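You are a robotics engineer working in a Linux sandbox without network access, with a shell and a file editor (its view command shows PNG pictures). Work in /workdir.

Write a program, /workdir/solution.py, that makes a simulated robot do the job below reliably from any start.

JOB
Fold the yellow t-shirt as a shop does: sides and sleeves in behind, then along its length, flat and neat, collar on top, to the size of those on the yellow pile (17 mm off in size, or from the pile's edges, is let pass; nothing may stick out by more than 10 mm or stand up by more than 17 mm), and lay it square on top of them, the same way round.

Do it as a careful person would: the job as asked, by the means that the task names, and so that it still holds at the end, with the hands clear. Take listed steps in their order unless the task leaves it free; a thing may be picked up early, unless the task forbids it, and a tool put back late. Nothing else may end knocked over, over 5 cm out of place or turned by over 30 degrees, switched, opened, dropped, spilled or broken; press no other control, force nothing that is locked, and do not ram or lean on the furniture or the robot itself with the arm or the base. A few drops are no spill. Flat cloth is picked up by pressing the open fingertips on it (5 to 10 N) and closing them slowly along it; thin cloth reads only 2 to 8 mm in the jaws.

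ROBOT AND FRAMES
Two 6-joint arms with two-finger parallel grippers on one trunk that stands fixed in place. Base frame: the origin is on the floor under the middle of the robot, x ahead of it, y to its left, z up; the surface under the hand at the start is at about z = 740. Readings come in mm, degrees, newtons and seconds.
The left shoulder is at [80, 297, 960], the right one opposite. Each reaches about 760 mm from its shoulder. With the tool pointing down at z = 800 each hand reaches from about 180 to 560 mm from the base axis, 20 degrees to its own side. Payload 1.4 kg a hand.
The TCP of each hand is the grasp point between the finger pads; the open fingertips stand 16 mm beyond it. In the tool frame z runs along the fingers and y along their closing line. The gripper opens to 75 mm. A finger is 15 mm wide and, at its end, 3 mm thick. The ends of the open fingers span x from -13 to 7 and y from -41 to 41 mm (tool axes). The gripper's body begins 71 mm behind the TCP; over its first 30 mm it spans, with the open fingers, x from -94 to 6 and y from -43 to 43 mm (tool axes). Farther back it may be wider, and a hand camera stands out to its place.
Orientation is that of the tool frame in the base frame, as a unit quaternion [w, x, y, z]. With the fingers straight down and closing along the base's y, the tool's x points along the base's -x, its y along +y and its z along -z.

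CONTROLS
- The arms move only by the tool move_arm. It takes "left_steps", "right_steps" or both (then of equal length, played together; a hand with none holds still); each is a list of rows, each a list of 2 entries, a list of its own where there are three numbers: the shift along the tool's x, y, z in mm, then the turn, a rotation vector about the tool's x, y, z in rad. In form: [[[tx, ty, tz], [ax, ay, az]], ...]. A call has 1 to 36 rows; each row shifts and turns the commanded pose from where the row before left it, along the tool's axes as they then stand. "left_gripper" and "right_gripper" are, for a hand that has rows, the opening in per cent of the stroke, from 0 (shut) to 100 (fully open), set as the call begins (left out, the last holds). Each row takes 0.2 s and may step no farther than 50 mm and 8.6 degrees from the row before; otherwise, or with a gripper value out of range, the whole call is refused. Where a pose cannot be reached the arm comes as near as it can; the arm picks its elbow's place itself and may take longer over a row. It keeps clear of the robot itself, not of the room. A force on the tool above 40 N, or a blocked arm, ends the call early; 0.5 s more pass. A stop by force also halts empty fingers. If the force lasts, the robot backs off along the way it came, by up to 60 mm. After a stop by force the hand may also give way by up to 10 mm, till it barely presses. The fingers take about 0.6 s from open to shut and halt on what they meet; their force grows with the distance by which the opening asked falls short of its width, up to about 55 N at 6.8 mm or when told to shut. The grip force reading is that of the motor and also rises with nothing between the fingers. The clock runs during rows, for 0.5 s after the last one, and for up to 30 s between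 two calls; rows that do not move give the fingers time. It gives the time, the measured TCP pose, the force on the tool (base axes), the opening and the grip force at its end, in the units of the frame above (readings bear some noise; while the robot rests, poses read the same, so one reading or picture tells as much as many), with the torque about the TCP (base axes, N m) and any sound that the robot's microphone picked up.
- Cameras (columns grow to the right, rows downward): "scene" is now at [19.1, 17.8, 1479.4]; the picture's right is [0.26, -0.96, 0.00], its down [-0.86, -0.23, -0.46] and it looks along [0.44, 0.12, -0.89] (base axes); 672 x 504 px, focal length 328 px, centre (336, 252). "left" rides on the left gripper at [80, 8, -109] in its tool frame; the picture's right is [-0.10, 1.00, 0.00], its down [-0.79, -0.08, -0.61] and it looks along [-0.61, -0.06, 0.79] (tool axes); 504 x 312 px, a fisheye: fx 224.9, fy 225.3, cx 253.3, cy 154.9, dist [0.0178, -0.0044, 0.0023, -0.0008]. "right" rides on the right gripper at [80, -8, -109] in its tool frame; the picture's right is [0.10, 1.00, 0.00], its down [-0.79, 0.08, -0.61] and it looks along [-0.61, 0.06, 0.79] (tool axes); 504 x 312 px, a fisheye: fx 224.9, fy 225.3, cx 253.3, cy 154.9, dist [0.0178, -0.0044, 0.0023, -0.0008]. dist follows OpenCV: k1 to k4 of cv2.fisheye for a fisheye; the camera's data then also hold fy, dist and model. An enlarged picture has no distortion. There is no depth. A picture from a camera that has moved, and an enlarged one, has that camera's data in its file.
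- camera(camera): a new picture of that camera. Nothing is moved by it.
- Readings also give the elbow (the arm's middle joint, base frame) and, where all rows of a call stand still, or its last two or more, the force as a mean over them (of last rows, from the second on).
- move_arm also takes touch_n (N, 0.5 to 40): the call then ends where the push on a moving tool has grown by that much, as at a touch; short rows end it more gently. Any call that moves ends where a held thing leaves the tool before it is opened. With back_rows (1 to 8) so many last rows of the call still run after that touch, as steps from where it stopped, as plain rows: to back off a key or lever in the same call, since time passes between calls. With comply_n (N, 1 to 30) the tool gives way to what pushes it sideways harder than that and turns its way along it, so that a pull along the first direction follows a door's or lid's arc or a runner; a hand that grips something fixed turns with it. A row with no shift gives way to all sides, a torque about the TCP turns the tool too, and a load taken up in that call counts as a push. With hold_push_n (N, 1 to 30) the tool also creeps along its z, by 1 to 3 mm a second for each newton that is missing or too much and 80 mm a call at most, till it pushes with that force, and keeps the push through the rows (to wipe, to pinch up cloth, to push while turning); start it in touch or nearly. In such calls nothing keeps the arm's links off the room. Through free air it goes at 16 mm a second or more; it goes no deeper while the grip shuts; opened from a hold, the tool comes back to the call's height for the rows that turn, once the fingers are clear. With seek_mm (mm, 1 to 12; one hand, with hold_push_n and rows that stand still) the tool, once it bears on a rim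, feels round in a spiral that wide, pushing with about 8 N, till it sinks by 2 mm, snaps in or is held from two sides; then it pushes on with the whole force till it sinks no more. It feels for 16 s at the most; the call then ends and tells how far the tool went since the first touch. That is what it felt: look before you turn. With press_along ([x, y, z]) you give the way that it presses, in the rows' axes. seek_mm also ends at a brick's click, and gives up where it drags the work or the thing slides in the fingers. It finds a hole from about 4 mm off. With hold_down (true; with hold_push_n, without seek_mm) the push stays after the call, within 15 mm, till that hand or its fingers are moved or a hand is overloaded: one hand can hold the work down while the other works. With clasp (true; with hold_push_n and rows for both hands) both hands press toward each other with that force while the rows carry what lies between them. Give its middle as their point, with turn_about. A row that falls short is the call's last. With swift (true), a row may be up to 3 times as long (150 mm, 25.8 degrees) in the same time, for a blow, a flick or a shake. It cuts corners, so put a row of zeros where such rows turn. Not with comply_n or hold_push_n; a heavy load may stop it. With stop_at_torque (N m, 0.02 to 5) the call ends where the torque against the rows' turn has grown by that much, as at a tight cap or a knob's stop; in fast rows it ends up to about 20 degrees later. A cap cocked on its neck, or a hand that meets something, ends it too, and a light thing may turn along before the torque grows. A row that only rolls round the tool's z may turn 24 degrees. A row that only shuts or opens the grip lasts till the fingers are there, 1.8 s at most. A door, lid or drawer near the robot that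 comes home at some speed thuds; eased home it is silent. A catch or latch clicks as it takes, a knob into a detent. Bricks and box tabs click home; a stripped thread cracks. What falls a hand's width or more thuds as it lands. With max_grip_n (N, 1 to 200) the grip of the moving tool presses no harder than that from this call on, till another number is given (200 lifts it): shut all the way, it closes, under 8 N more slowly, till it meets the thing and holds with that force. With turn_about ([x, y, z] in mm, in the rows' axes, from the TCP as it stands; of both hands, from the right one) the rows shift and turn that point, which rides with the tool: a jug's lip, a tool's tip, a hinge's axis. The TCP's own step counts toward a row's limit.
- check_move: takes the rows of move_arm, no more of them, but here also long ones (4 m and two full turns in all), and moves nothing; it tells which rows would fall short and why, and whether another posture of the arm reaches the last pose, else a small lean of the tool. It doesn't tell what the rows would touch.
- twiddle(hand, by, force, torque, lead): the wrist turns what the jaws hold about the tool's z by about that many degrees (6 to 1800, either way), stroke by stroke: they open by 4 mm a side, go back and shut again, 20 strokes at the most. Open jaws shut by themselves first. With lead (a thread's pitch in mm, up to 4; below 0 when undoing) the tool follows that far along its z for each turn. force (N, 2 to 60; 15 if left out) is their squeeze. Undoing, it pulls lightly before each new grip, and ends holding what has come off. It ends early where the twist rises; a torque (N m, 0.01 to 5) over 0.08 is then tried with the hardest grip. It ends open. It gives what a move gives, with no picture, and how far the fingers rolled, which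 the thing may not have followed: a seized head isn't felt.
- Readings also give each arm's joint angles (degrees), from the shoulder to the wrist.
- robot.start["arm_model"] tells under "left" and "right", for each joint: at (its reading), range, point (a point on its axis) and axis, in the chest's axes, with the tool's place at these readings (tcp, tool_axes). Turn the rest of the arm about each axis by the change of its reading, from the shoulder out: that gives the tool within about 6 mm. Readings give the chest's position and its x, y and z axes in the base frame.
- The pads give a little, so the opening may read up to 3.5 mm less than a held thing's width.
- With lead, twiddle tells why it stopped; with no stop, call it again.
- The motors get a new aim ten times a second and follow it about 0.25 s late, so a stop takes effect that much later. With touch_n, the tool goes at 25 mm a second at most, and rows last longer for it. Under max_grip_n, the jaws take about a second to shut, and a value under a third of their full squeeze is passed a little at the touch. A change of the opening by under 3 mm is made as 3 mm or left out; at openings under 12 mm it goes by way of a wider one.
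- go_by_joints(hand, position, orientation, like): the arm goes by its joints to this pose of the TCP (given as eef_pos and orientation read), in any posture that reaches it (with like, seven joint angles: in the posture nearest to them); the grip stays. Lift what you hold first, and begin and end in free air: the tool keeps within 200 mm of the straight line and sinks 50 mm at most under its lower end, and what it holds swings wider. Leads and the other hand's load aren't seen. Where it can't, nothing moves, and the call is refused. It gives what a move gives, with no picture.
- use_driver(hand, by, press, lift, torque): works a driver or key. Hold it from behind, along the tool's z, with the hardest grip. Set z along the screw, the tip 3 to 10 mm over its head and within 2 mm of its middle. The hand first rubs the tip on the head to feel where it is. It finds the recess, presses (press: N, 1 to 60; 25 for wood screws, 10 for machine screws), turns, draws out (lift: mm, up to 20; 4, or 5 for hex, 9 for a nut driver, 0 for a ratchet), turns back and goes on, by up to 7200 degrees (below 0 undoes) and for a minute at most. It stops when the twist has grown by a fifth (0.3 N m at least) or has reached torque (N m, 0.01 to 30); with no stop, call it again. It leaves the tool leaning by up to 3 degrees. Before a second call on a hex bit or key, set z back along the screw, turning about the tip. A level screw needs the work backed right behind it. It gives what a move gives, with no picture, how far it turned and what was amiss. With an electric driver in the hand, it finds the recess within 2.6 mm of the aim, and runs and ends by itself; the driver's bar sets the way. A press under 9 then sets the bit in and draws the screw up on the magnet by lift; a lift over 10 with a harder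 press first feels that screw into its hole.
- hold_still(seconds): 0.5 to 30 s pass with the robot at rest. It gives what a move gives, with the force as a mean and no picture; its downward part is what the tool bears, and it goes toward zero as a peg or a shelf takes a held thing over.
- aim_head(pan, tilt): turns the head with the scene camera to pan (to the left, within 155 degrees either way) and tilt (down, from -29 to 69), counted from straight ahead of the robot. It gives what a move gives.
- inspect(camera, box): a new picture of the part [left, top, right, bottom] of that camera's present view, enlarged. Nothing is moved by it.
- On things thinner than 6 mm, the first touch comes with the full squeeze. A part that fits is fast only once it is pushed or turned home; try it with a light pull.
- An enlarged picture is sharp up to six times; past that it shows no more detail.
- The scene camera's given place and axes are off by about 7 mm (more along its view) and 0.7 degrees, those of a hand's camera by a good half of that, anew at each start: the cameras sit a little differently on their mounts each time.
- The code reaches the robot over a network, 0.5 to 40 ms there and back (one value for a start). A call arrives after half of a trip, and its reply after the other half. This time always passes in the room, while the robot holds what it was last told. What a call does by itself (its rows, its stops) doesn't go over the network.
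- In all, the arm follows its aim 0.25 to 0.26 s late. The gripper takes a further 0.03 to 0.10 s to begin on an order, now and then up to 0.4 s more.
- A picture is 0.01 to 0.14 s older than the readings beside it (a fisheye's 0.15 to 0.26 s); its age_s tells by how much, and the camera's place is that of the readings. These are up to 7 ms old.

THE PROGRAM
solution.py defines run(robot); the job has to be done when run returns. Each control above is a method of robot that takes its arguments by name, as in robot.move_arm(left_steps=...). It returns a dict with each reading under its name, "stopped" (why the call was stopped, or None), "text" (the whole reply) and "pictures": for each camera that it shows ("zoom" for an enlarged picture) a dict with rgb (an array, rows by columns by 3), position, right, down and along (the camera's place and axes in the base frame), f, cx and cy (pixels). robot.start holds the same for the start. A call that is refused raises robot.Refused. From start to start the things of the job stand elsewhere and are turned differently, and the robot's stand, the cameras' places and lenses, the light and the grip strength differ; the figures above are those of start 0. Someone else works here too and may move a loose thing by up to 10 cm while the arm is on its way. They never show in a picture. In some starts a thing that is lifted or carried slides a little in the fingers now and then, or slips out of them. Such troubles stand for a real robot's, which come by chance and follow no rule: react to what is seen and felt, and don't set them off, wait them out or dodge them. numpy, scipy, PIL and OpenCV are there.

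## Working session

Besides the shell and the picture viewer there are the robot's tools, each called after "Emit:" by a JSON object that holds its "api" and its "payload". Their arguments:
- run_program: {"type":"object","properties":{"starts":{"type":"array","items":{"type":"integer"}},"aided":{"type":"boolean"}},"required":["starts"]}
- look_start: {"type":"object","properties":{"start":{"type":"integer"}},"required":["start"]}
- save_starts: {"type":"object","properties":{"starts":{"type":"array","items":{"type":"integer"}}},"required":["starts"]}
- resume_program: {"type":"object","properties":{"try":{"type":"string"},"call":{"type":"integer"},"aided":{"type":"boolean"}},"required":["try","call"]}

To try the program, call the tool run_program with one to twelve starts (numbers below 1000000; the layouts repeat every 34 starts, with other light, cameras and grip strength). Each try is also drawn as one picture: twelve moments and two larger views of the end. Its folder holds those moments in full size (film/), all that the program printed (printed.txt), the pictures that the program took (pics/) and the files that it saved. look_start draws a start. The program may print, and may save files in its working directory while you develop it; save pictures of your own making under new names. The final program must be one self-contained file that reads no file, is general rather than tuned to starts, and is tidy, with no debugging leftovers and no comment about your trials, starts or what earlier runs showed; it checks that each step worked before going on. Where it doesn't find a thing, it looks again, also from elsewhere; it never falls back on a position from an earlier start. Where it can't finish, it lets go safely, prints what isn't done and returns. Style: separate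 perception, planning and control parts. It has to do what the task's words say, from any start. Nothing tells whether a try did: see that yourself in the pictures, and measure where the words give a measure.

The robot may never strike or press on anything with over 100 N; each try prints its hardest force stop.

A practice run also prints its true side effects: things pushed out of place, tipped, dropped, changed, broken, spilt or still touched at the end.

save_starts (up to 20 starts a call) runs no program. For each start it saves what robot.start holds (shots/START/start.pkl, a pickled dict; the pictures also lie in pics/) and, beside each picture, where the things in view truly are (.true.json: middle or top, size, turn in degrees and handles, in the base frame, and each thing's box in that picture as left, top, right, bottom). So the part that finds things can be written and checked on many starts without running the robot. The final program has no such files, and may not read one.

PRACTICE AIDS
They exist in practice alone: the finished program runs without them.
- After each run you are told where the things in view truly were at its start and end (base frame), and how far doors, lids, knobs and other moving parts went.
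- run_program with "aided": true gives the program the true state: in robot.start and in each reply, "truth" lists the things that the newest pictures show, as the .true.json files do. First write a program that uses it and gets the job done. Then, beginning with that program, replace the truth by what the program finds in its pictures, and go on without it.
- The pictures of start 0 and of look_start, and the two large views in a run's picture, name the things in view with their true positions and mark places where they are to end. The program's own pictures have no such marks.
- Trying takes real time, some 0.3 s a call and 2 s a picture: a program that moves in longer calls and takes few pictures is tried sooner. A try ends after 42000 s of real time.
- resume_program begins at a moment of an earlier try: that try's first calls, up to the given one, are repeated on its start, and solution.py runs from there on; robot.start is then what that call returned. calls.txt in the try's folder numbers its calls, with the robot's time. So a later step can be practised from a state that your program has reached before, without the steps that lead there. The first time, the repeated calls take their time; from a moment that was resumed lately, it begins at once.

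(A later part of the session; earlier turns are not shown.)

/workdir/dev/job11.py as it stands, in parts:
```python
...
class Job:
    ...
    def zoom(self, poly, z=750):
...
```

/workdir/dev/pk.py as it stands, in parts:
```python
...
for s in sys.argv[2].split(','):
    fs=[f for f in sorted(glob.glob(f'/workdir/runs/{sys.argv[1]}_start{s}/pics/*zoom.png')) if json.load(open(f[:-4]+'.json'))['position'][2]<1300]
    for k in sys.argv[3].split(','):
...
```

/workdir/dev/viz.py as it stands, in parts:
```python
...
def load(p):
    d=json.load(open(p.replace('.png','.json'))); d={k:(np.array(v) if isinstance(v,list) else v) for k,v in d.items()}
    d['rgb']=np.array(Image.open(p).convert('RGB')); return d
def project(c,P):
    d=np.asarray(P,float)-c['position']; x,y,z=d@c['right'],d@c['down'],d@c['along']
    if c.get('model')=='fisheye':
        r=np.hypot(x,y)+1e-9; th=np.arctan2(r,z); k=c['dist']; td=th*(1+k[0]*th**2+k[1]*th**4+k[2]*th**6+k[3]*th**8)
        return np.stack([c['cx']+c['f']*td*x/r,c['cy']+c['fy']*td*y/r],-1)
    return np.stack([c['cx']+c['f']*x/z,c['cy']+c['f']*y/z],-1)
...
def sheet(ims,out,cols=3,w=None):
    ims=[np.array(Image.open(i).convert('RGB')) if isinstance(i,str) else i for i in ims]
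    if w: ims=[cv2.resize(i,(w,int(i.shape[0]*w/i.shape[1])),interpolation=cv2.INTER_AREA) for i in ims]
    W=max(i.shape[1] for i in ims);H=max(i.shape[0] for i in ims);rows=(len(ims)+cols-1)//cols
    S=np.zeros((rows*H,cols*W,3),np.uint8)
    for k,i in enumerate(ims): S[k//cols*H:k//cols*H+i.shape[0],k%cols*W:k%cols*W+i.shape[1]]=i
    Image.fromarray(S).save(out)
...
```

View /tmp/a.png

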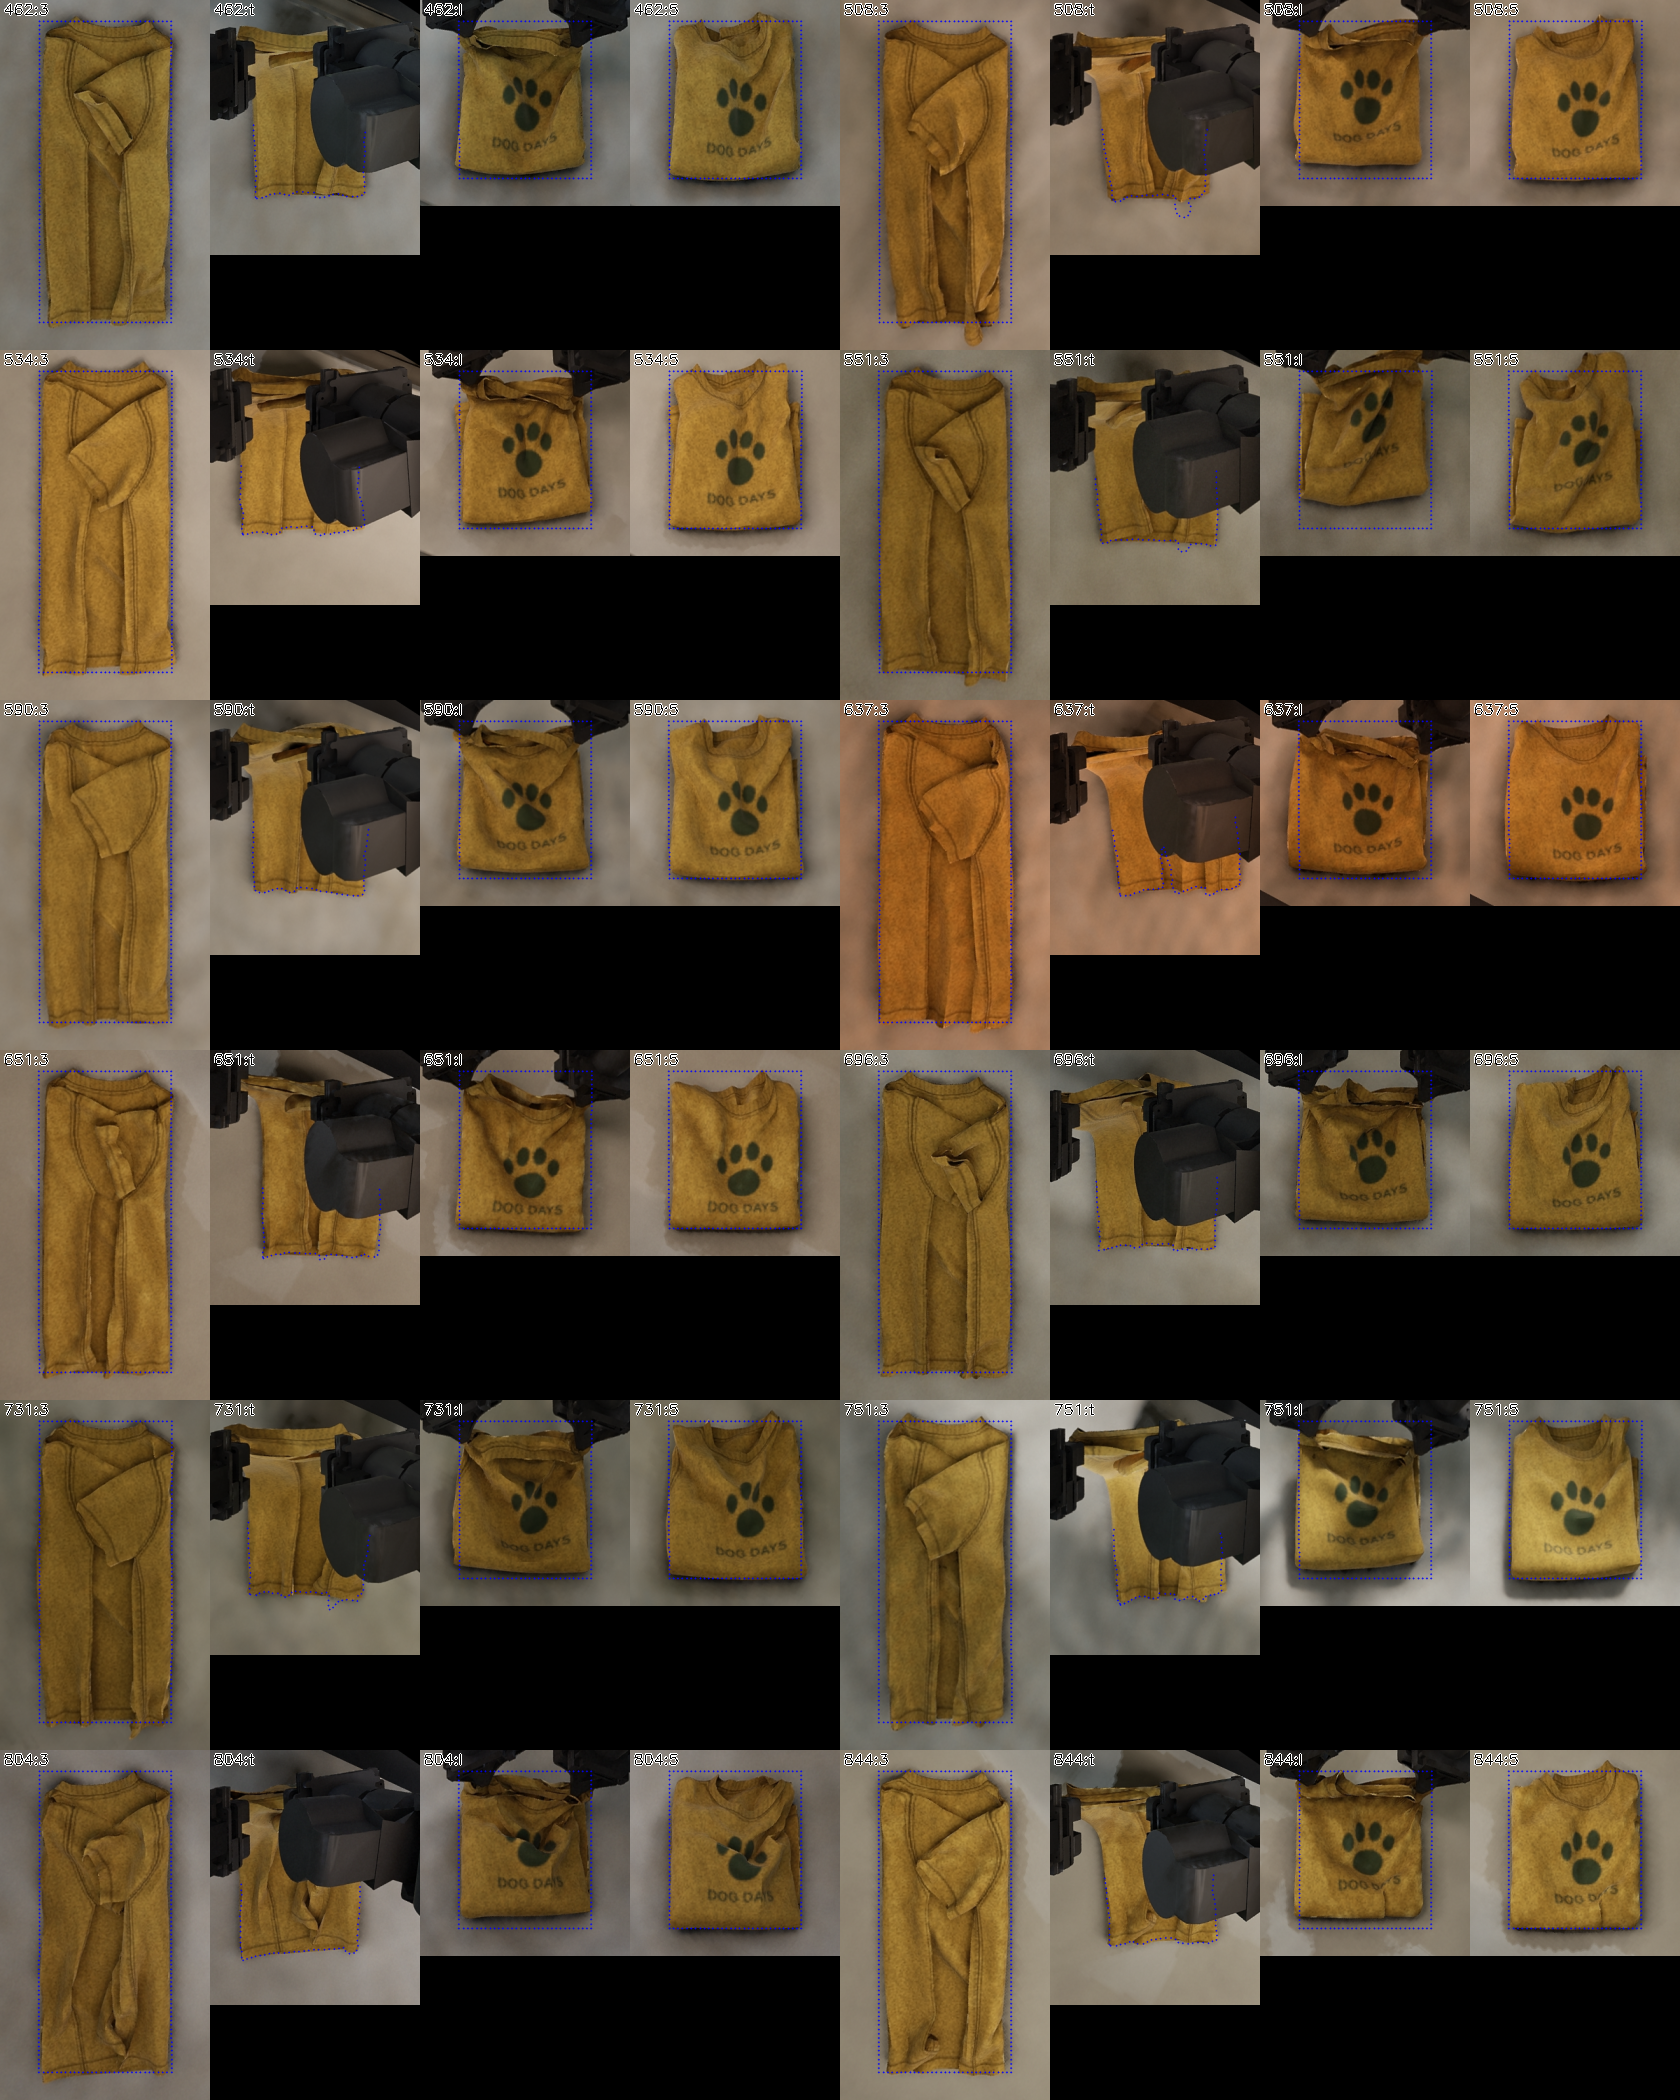

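```bash
cd /workdir/dev; cat > t42.py <<'E'
import sys,glob,json,numpy as np,cv2
from viz import sheet
from PIL import Image
ims=[];w=int(sys.argv[4])
for s in sys.argv[2].split(','):
    fs=[f for f in sorted(glob.glob(f'/workdir/runs/{sys.argv[1]}_start{s}/pics/*zoom.png')) if json.load(open(f[:-4]+'.json'))['position'][2]>1300]
    for k in sys.argv[3].split(','):
        i=np.array(Image.open(fs[int(k)]).convert('RGB')); i=cv2.resize(i,(w,w*i.shape[0]//i.shape[1]),interpolation=cv2.INTER_AREA)
        cv2.putText(i,f'{s}:{k}',(3,14),0,.5,(255,255,255),2); ims.append(i)
sheet(ims,'/tmp/a.png',int(sys.argv[5]))
E
python3 t42.py 026 551,844 5,6 800 2
```

```text
(no output)
```

View /tmp/a.png

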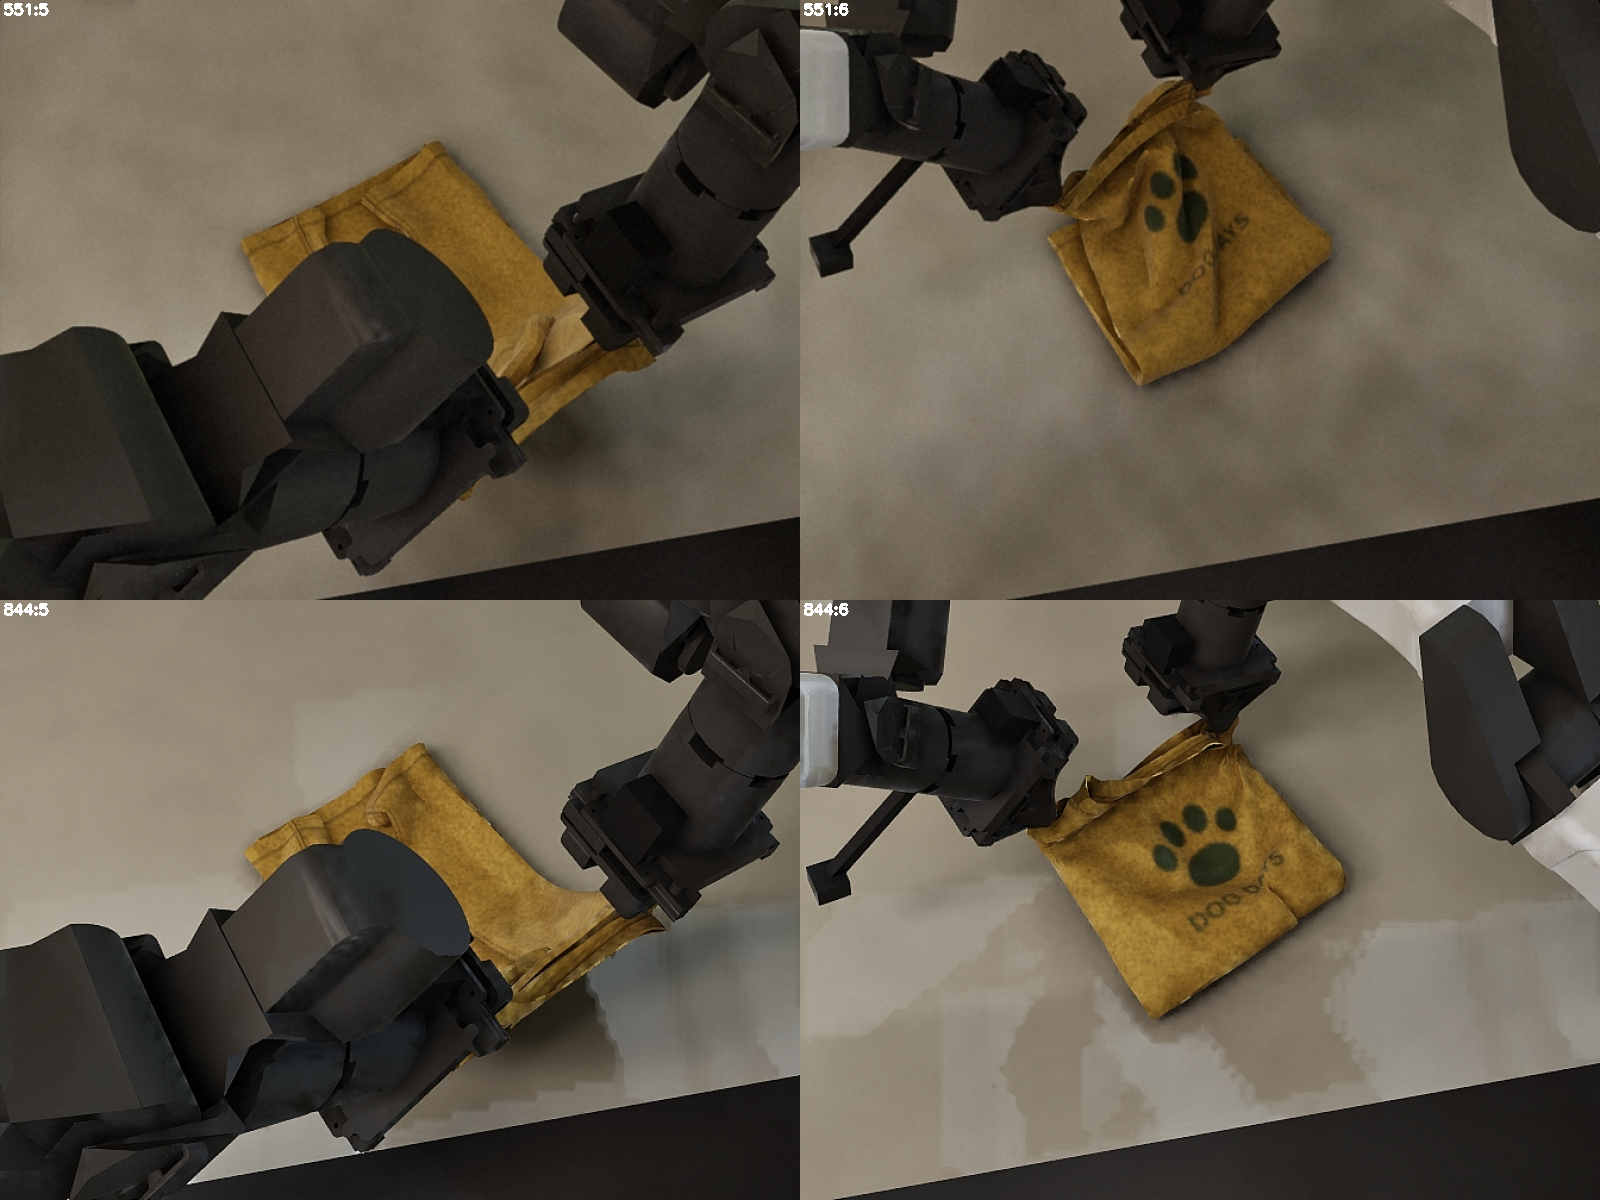

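```bash
cd /workdir/runs; grep -n -E "STOP|SHORT|MISSED" 02[2-6]_start*/log.txt | cut -c1-230; ls -d 02[2-6]* | wc -l; cat 026_start551/printed.txt | head
```

```text
022_start0/log.txt:88:  STOP stopped in row 1 (left hand): the force on the tool passed its limit at 40 N (the readings are from after the stop); the commanded pose is now the measured one
022_start113/log.txt:89:  MISSED ['right']
022_start113/log.txt:94:  MISSED ['right']
022_start187/log.txt:47:  SHORT ['right'] row 2 (row 2: the arm would meet the robot's body; short by 11.0 mm and 0.0 degrees)
022_start187/log.txt:48:  STOP stopped in row 3 (right hand): the force on the tool changed by as much as was asked; the commanded pose now lies on the row's line, as far along as the tool got
022_start187/log.txt:49:  SHORT ['right'] row 2 (row 2: the arm would meet the robot's body; short by 17.0 mm and 0.0 degrees)
022_start187/log.txt:50:  STOP stopped in row 3 (right hand): the force on the tool changed by as much as was asked; the commanded pose now lies on the row's line, as far along as the tool got
022_start187/log.txt:51:  SHORT ['right'] row 2 (row 2: the arm would meet the robot's body; short by 11.0 mm and 0.0 degrees)
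022_start187/log.txt:52:  STOP stopped in row 1 (left hand): the force on the tool changed by as much as was asked; the commanded pose now lies on the row's line, as far along as the tool got
022_start187/log.txt:53:  SHORT ['right'] row 1 (row 1: the arm would meet the robot's body; short by 13.0 mm and 2.0 degrees)
022_start187/log.txt:54:  STOP stopped in row 2 (left hand): the force on the tool changed by as much as was asked; the commanded pose now lies on the row's line, as far along as the tool got
022_start187/log.txt:56:  SHORT ['right'] row 1 (row 1: the arm would meet the robot's body; short by 23.0 mm and 3.0 degrees)
022_start187/log.txt:57:  STOP stopped in row 3 (right hand): the force on the tool changed by as much as was asked; the commanded pose now lies on the row's line, as far along as the tool got
022_start187/log.txt:83:  SHORT ['right'] row 8 (row 8: the arm would meet the robot's body; short by 5.0 mm and 2.0 degrees)
022_start187/log.txt:84:  STOP stopped in row 1 (left hand): the force on the tool changed by as much as was asked; the commanded pose now lies on the row's line, as far along as the tool got
022_start187/log.txt:85:  SHORT ['right'] row 2 (row 2: the arm would meet the robot's body; short by 5.0 mm and 2.0 degrees)
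022_start187/log.txt:86:  STOP stopped in row 2 (right hand): the force on the tool changed by as much as was asked; the commanded pose now lies on the row's line, as far along as the tool got
022_start187/log.txt:87:  SHORT ['right'] row 2 (row 2: the arm would meet the robot's body; short by 9.0 mm and 6.0 degrees)
022_start187/log.txt:88:  STOP stopped in row 1 (left hand): the force on the tool changed by as much as was asked; the commanded pose now lies on the row's line, as far along as the tool got
022_start187/log.txt:168:  SHORT ['right'] row 10 (row 10: the arm would meet the robot's body; short by 26.0 mm and 6.0 degrees)
022_start187/log.txt:169:  STOP stopped in row 2 (right hand): the force on the tool changed by as much as was asked; the commanded pose now lies on the row's line, as far along as the tool got
022_start187/log.txt:170:  SHORT ['right'] row 1 (row 1: the arm would meet the robot's body; short by 20.0 mm and 6.0 degrees)
022_start187/log.txt:171:  STOP stopped in row 2 (right hand): the force on the tool changed by as much as was asked; the commanded pose now lies on the row's line, as far along as the tool got
022_start187/log.txt:172:  SHORT ['right'] row 1 (row 1: the arm would meet the robot's body; short by 19.0 mm and 5.0 degrees)
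022_start187/log.txt:173:  STOP stopped in row 2 (right hand): the force on the tool changed by as much as was asked; the commanded pose now lies on the row's line, as far along as the tool got
022_start187/log.txt:174:  SHORT ['right'] row 1 (row 1: the arm would meet the robot's body; short by 25.0 mm and 6.0 degrees)
022_start187/log.txt:175:  STOP stopped in row 2 (right hand): the force on the tool changed by as much as was asked; the commanded pose now lies on the row's line, as far along as the tool got
022_start187/log.txt:176:  SHORT ['right'] row 1 (row 1: the arm would meet the robot's body; short by 12.0 mm and 3.0 degrees)
022_start187/log.txt:177:  STOP stopped in row 2 (right hand): the force on the tool changed by as much as was asked; the commanded pose now lies on the row's line, as far along as the tool got
022_start187/log.txt:178:  SHORT ['right'] row 1 (row 1: the arm would meet the robot's body; short by 12.0 mm and 3.0 degrees)
022_start187/log.txt:179:  STOP stopped in row 2 (right hand): the force on the tool changed by as much as was asked; the commanded pose now lies on the row's line, as far along as the tool got
022_start187/log.txt:180:  SHORT ['right'] row 1 (row 1: the arm would meet the robot's body; short by 12.0 mm and 3.0 degrees)
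022_start187/log.txt:181:  STOP stopped in row 2 (right hand): the force on the tool changed by as much as was asked; the commanded pose now lies on the row's line, as far along as the tool got
022_start187/log.txt:182:  SHORT ['right'] row 1 (row 1: the arm would meet the robot's body; short by 24.0 mm and 5.0 degrees)
022_start187/log.txt:183:  STOP stopped in row 2 (right hand): the force on the tool changed by as much as was asked; the commanded pose now lies on the row's line, as far along as the tool got
022_start187/log.txt:185:  SHORT ['right'] row 1 (row 1: the arm would meet the robot's body; short by 25.0 mm and 5.0 degrees)
022_start187/log.txt:186:  STOP stopped in row 2 (right hand): the force on the tool changed by as much as was asked; the commanded pose now lies on the row's line, as far along as the tool got
022_start187/log.txt:189:  SHORT ['right'] row 1 (row 1: the arm would meet the robot's body; short by 19.0 mm and 7.0 degrees)
022_start187/log.txt:190:  STOP stopped in row 2 (right hand): the force on the tool changed by as much as was asked; the commanded pose now lies on the row's line, as far along as the tool got
022_start187/log.txt:191:  SHORT ['right'] row 1 (row 1: the arm would meet the robot's body; short by 18.0 mm and 7.0 degrees)
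022_start187/log.txt:192:  STOP stopped in row 2 (right hand): the force on the tool changed by as much as was asked; the commanded pose now lies on the row's line, as far along as the tool got
022_start187/log.txt:193:  SHORT ['right'] row 1 (row 1: the arm would meet the robot's body; short by 19.0 mm and 7.0 degrees)
022_start187/log.txt:194:  STOP stopped in row 2 (right hand): the force on the tool changed by as much as was asked; the commanded pose now lies on the row's line, as far along as the tool got
022_start261/log.txt:68:  MISSED ['left']
022_start261/log.txt:91:  MISSED ['left']
022_start336/log.txt:59:  MISSED ['left']
022_start336/log.txt:80:  MISSED ['left']
022_start336/log.txt:85:  MISSED ['left']
022_start372/log.txt:59:  MISSED ['left']
022_start372/log.txt:84:  MISSED ['right']
022_start376/log.txt:50:  MISSED ['right']
022_start376/log.txt:72:  SHORT ['right'] row 9 (row 9: the arm would meet the robot's body; short by 4.0 mm and 2.0 degrees)
022_start376/log.txt:73:  STOP stopped in row 1 (left hand): the force on the tool changed by as much as was asked; the commanded pose now lies on the row's line, as far along as the tool got
022_start376/log.txt:74:  SHORT ['right'] row 1 (row 1: the arm would meet the robot's body; short by 6.0 mm and 2.0 degrees)
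022_start376/log.txt:75:  STOP stopped in row 1 (left hand): the force on the tool changed by as much as was asked; the commanded pose now lies on the row's line, as far along as the tool got
022_start376/log.txt:76:  SHORT ['right'] row 1 (row 1: the arm would meet the robot's body; short by 8.0 mm and 2.0 degrees)
022_start376/log.txt:77:  STOP stopped in row 2 (right hand): the force on the tool changed by as much as was asked; the commanded pose now lies on the row's line, as far along as the tool got
022_start39/log.txt:85:  MISSED ['left']
022_start39/log.txt:94:  MISSED ['right']
022_start39/log.txt:99:  MISSED ['right']
022_start39/log.txt:104:  MISSED ['right']
022_start39/log.txt:106:  STOP stopped in row 5 (right hand): the held thing left the tool; the commanded pose is now the measured one
023_start122/log.txt:48:  MISSED ['right']
023_start122/log.txt:53:  MISSED ['right']
023_start122/log.txt:58:  MISSED ['right']
023_start14/log.txt:72:  MISSED ['left']
023_start14/log.txt:77:  MISSED ['left']
023_start189/log.txt:54:  MISSED ['right']
023_start189/log.txt:60:  MISSED ['right']
023_start189/log.txt:66:  MISSED ['right']
023_start189/log.txt:79:  SHORT ['left '] row 2 (row 2: the arm would meet the robot's body; short by 18.0 mm and 4.0 degrees)
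023_start189/log.txt:80:  STOP stopped in row 2 (right hand): the force on the tool changed by as much as was asked; the commanded pose now lies on the row's line, as far along as the tool got
023_start189/log.txt:82:  SHORT ['left '] row 2 (row 2: the arm would meet the robot's body; short by 19.0 mm and 4.0 degrees)
023_start189/log.txt:83:  STOP stopped in row 1 (right hand): the force on the tool changed by as much as was asked; the commanded pose now lies on the row's line, as far along as the tool got
023_start256/log.txt:48:  MISSED ['right']
023_start256/log.txt:54:  MISSED ['right']
023_start256/log.txt:60:  MISSED ['right']
023_start374/log.txt:54:  MISSED ['right']
023_start374/log.txt:59:  MISSED ['right']
023_start374/log.txt:64:  MISSED ['right']
023_start40/log.txt:54:  MISSED ['right']
023_start40/log.txt:59:  MISSED ['right']
024_start10/log.txt:72:  MISSED ['left']
024_start109/log.txt:72:  MISSED ['left']
024_start109/log.txt:77:  MISSED ['left']
024_start184/log.txt:54:  MISSED ['right']
024_start184/log.txt:77:  MISSED ['left']
024_start220/log.txt:67:  MISSED ['left']
024_start317/log.txt:54:  MISSED ['right']
024_start317/log.txt:59:  MISSED ['right']
024_start317/log.txt:64:  MISSED ['right']
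024_start364/log.txt:12:  STOP stopped in row 2 (right hand): the arm was blocked; the commanded pose is now the measured one
024_start364/log.txt:14:  STOP stopped in row 3 (right hand): the arm was blocked; the commanded pose is now the measured one
024_start405/log.txt:54:  MISSED ['right']
024_start405/log.txt:59:  MISSED ['right']
024_start405/log.txt:64:  MISSED ['right']
024_start405/log.txt:77:  SHORT ['left '] row 2 (row 2: the arm would meet the robot's body; short by 4.0 mm and 1.0 degrees)
024_start405/log.txt:78:  STOP stopped in row 2 (right hand): the force on the tool changed by as much as was asked; the commanded pose now lies on the row's line, as far along as the tool got
024_start405/log.txt:86:  MISSED ['left']
024_start405/log.txt:87:  SHORT ['left '] row 2 (row 2: the arm would meet the robot's body; short by 6.0 mm and 1.0 degrees)
024_start405/log.txt:88:  STOP stopped in row 3 (left hand): the force on the tool changed by as much as was asked; the commanded pose now lies on the row's line, as far along as the tool got
024_start405/log.txt:90:  SHORT ['left '] row 2 (row 2: the arm would meet the robot's body; short by 8.0 mm and 2.0 degrees)
024_start405/log.txt:91:  STOP stopped in row 2 (left hand): the force on the tool changed by as much as was asked; the commanded pose now lies on the row's line, as far along as the tool got
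025_start126/log.txt:12:  STOP stopped in row 2 (right hand): the arm was blocked; the commanded pose is now the measured one
025_start126/log.txt:19:  STOP stopped in row 1 (right hand): the arm was blocked; the commanded pose is now the measured one
025_start202/log.txt:12:  STOP stopped in row 3 (right hand): the arm was blocked; the commanded pose is now the measured one
025_start202/log.txt:14:  STOP stopped in row 3 (right hand): the arm was blocked; the commanded pose is now the measured one
025_start354/log.txt:72:  STOP stopped in row 5 (left hand): the held thing left the tool; the commanded pose is now the measured one
026_start551/log.txt:132:  SHORT ['right'] row 1 (row 1: the arm would meet the robot's body; short by 5.0 mm and 1.0 degrees)
026_start551/log.txt:133:  STOP stopped in row 3 (right hand): the force on the tool changed by as much as was asked; the commanded pose now lies on the row's line, as far along as the tool got
026_start651/log.txt:53:  MISSED ['right']
026_start651/log.txt:79:  MISSED ['right']
026_start696/log.txt:18:  MISSED ['left']
60
```

```bash
cd /workdir/runs; for d in 026_start*; do echo "== $d"; grep -E "^START|^[012]:|hold |costs|middles" $d/log.txt | grep -E "^START|^[012]:|hold" | cut -c1-120; done; grep -h "sees:" 026_start*/log.txt | awk '{print $1, $(NF-4), $(NF-2), $NF}' | paste - - - - - - - - - - | head -14
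```

```text
== 026_start462
START [294.9 -11.1] 14.4 pile [ 517.1 -342.2] -16.4
0: shift [-1.  -0.1] 0.0 share 1.00 strain 0.2
  hold left (30, 135) heading 0.0
  hold right (362, -165) heading 40.0
1: shift [ 4.9 17.7] -1.8 share 0.96 strain 0.9
2: shift [-3.6 -7.5] 0.3 share 1.00 strain 0.6
== 026_start508
START [273.9 -32.2] 21.6 pile [ 435.  -311.7] -11.6
0: shift [1.2 1. ] -0.2 share 1.00 strain 0.2
  hold left (30, 135) heading 60.0
  hold right (362, -165) heading 40.0
1: shift [ 13.5 -24.8] 5.0 share 0.99 strain 1.1
2: shift [-9.9 -7.4] 0.9 share 0.99 strain 1.0
== 026_start534
START [277.2  76.6] 9.1 pile [ 520.4 -418.1] -24.8
0: shift [-1.5 -0.3] 0.0 share 1.00 strain 0.1
  hold left (30, 135) heading -20.0
  hold right (362, -165) heading 40.0
1: shift [14.5 -6.2] 2.5 share 1.00 strain 1.1
2: shift [-0.1 -4.5] 1.0 share 0.99 strain 0.7
== 026_start551
START [192.4 -29.7] 3.8 pile [ 287.2 -405.4] -26.8
0: shift [-1.  0.] 0.0 share 1.00 strain 0.2
  hold left (30, 135) heading 60.0
  hold right (362, -165) heading 60.0
1: shift [ 18.4 -12. ] 0.5 share 1.00 strain 0.9
2: shift [-3.7 -9.8] 0.5 share 1.00 strain 0.6
== 026_start590
START [238.7   5.6] 21.9 pile [ 353.9 -340.4] -20.1
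0: shift [ 1.6 -0.1] 0.1 share 1.00 strain 0.1
  hold left (30, 135) heading 59.99999999999999
  hold right (362, -165) heading 40.0
1: shift [ 1.5 -8. ] 1.5 share 0.97 strain 0.8
2: shift [-4.9 -8. ] 1.7 share 1.00 strain 0.6
== 026_start637
START [230.5   4.3] -2.6 pile [ 364.  -345.1] -13.7
0: shift [-1.6 -0.3] 0.0 share 0.99 strain 0.2
  hold left (30, 135) heading 60.0
  hold right (362, -165) heading 40.0
1: shift [15.3  8.7] -1.7 share 0.97 strain 1.0
2: shift [-14.8   3.2] -0.4 share 0.98 strain 0.6
== 026_start651
START [ 232.4 -114.3] 17.6 pile [ 364.3 -520.9] -17.9
0: shift [-2.3 -0.4] 0.1 share 1.00 strain 0.2
  hold left (30, 135) heading 59.99999999999999
  hold right (362, -165) heading 40.0
1: shift [20.9 -0.4] 0.4 share 0.99 strain 1.2
2: shift [ -6.1 -10.8] 0.8 share 0.99 strain 0.7
== 026_start696
START [ 261.  -104.2] 21.3 pile [ 451.7 -461.3] 14.6
0: shift [ 3.9 -1.3] 0.2 share 1.00 strain 0.2
  hold left (30, 135) heading 59.99999999999999
  hold right (362, -165) heading 40.0
1: shift [16.9  0.5] 1.0 share 0.95 strain 1.0
2: shift [ -4.4 -17. ] 2.4 share 0.99 strain 0.7
== 026_start731
START [243.1 -29.5] -15.5 pile [ 365.2 -505.3] 28.5
0: shift [-0.7  0.5] -0.3 share 1.00 strain 0.2
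  hold left (30, 135) heading -40.0
  hold right (362, -165) heading 20.0
1: shift [33.3  0.4] -1.0 share 0.99 strain 0.7
2: shift [ -8.7 -15.9] 1.2 share 1.00 strain 0.6
== 026_start751
START [245.4 -63.9] 10.9 pile [ 362.8 -378.2] 5.6
0: shift [-0.7 -0.4] -0.0 share 1.00 strain 0.1
  hold left (30, 135) heading 60.0
  hold right (362, -165) heading 40.0
1: shift [23.1 -9.1] 3.5 share 0.95 strain 1.4
2: shift [-15.9  -1.3] 1.5 share 0.99 strain 0.8
== 026_start804
START [322.2  -7. ] 25.8 pile [ 322.4 -381.5] 1.9
0: shift [1.3 0.5] -0.1 share 1.00 strain 0.2
  hold left (30, 135) heading 0.0
  hold right (280, -185) heading 59.99999999999999
1: shift [19.  -5.1] 3.8 share 0.99 strain 1.2
2: shift [ -5.1 -25.3] 3.3 share 0.94 strain 0.9
== 026_start844
START [ 249.  -115.6] 21.7 pile [ 303.1 -511.2] 6.3
0: shift [ 2.2 -0.2] 0.0 share 1.00 strain 0.2
  hold left (30, 135) heading 60.00000000000001
  hold right (362, -165) heading 40.0
1: shift [13.3  4.3] 0.1 share 0.97 strain 0.6
2: shift [ -3.4 -13.1] 1.4 share 0.99 strain 0.7
left 0.99 606 6	right 0.76 349 3	left 0.90 479 2	right 0.99 836 17	left 0.96 425 17	right 0.82 390 12	left 0.91 675 15	right 0.61 236 4	right 0.27 139 10	right 0.42 218 3
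left 0.98 329 2	right 0.97 523 2	left 0.97 506 5	right 0.91 675 9	left 1.00 408 4	right 0.85 519 14	left 0.84 638 16	right 0.57 268 1	right 0.52 351 3	right 0.38 184 5
left 1.00 758 5	right 0.98 526 5	left 0.95 508 4	right 1.00 876 7	left 0.70 320 3	right 0.83 441 11	left 0.90 677 18	right 0.84 296 8	right 0.40 164 1	right 0.52 281 5
left 0.99 866 5	right 0.90 546 24	left 0.98 540 9	right 0.96 917 16	left 1.00 448 3	right 0.92 485 11	left 0.84 588 14	right 0.69 282 1	right 0.55 293 3	right 0.68 398 15
left 0.97 960 5	right 1.00 564 2	left 0.96 515 6	right 0.97 922 10	left 0.91 407 3	right 0.86 589 21	left 0.87 669 11	right 0.63 262 7	right 0.44 242 15	right 0.63 335 8
left 1.00 663 5	right 0.99 471 4	left 1.00 544 11	right 0.89 782 7	left 0.78 347 11	right 0.85 417 20	left 0.89 624 14	right 0.59 270 4	right 0.23 130 14	right 0.42 218 11
left 0.93 580 7	right 1.00 584 3	left 0.96 530 4	right 0.95 866 7	left 0.92 423 5	right 0.83 419 21	left 0.93 670 13	right 0.53 201 3	right 0.30 134 6	right 0.42 167 4
left 1.00 415 6	right 0.99 576 5	left 0.92 505 4	right 1.00 852 23	left 0.95 423 5	right 0.87 536 26	left 0.79 543 9	right 0.60 267 4	right 0.31 172 11	right 0.25 128 4
left 1.00 689 3	right 1.00 479 11	left 0.96 541 5	right 0.99 879 11	left 0.99 428 9	right 0.89 518 13	left 0.82 537 8	right 0.62 267 12	right 0.34 202 5	right 0.57 328 7
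left 0.99 471 2	right 0.81 433 5	left 0.97 516 10	right 0.95 843 32	left 0.89 390 3	right 0.61 398 13	left 0.75 402 13	right 0.55 257 1	right 0.28 203 4	right 0.68 332 11
left 1.00 801 8	right 0.99 665 4	left 0.94 536 3	right 0.95 846 7	left 0.99 517 14	right 0.85 550 19	left 0.87 707 2	right 0.16 68 1	right 0.37 221 2	right 0.67 360 2
left 1.00 587 7	right 0.98 507 3	left 0.94 502 2	right 0.96 733 11	left 1.00 444 5	right 0.84 451 14	left 0.88 609 12	right 0.74 287 1	right 0.39 139 1	right 0.54 258 3
```

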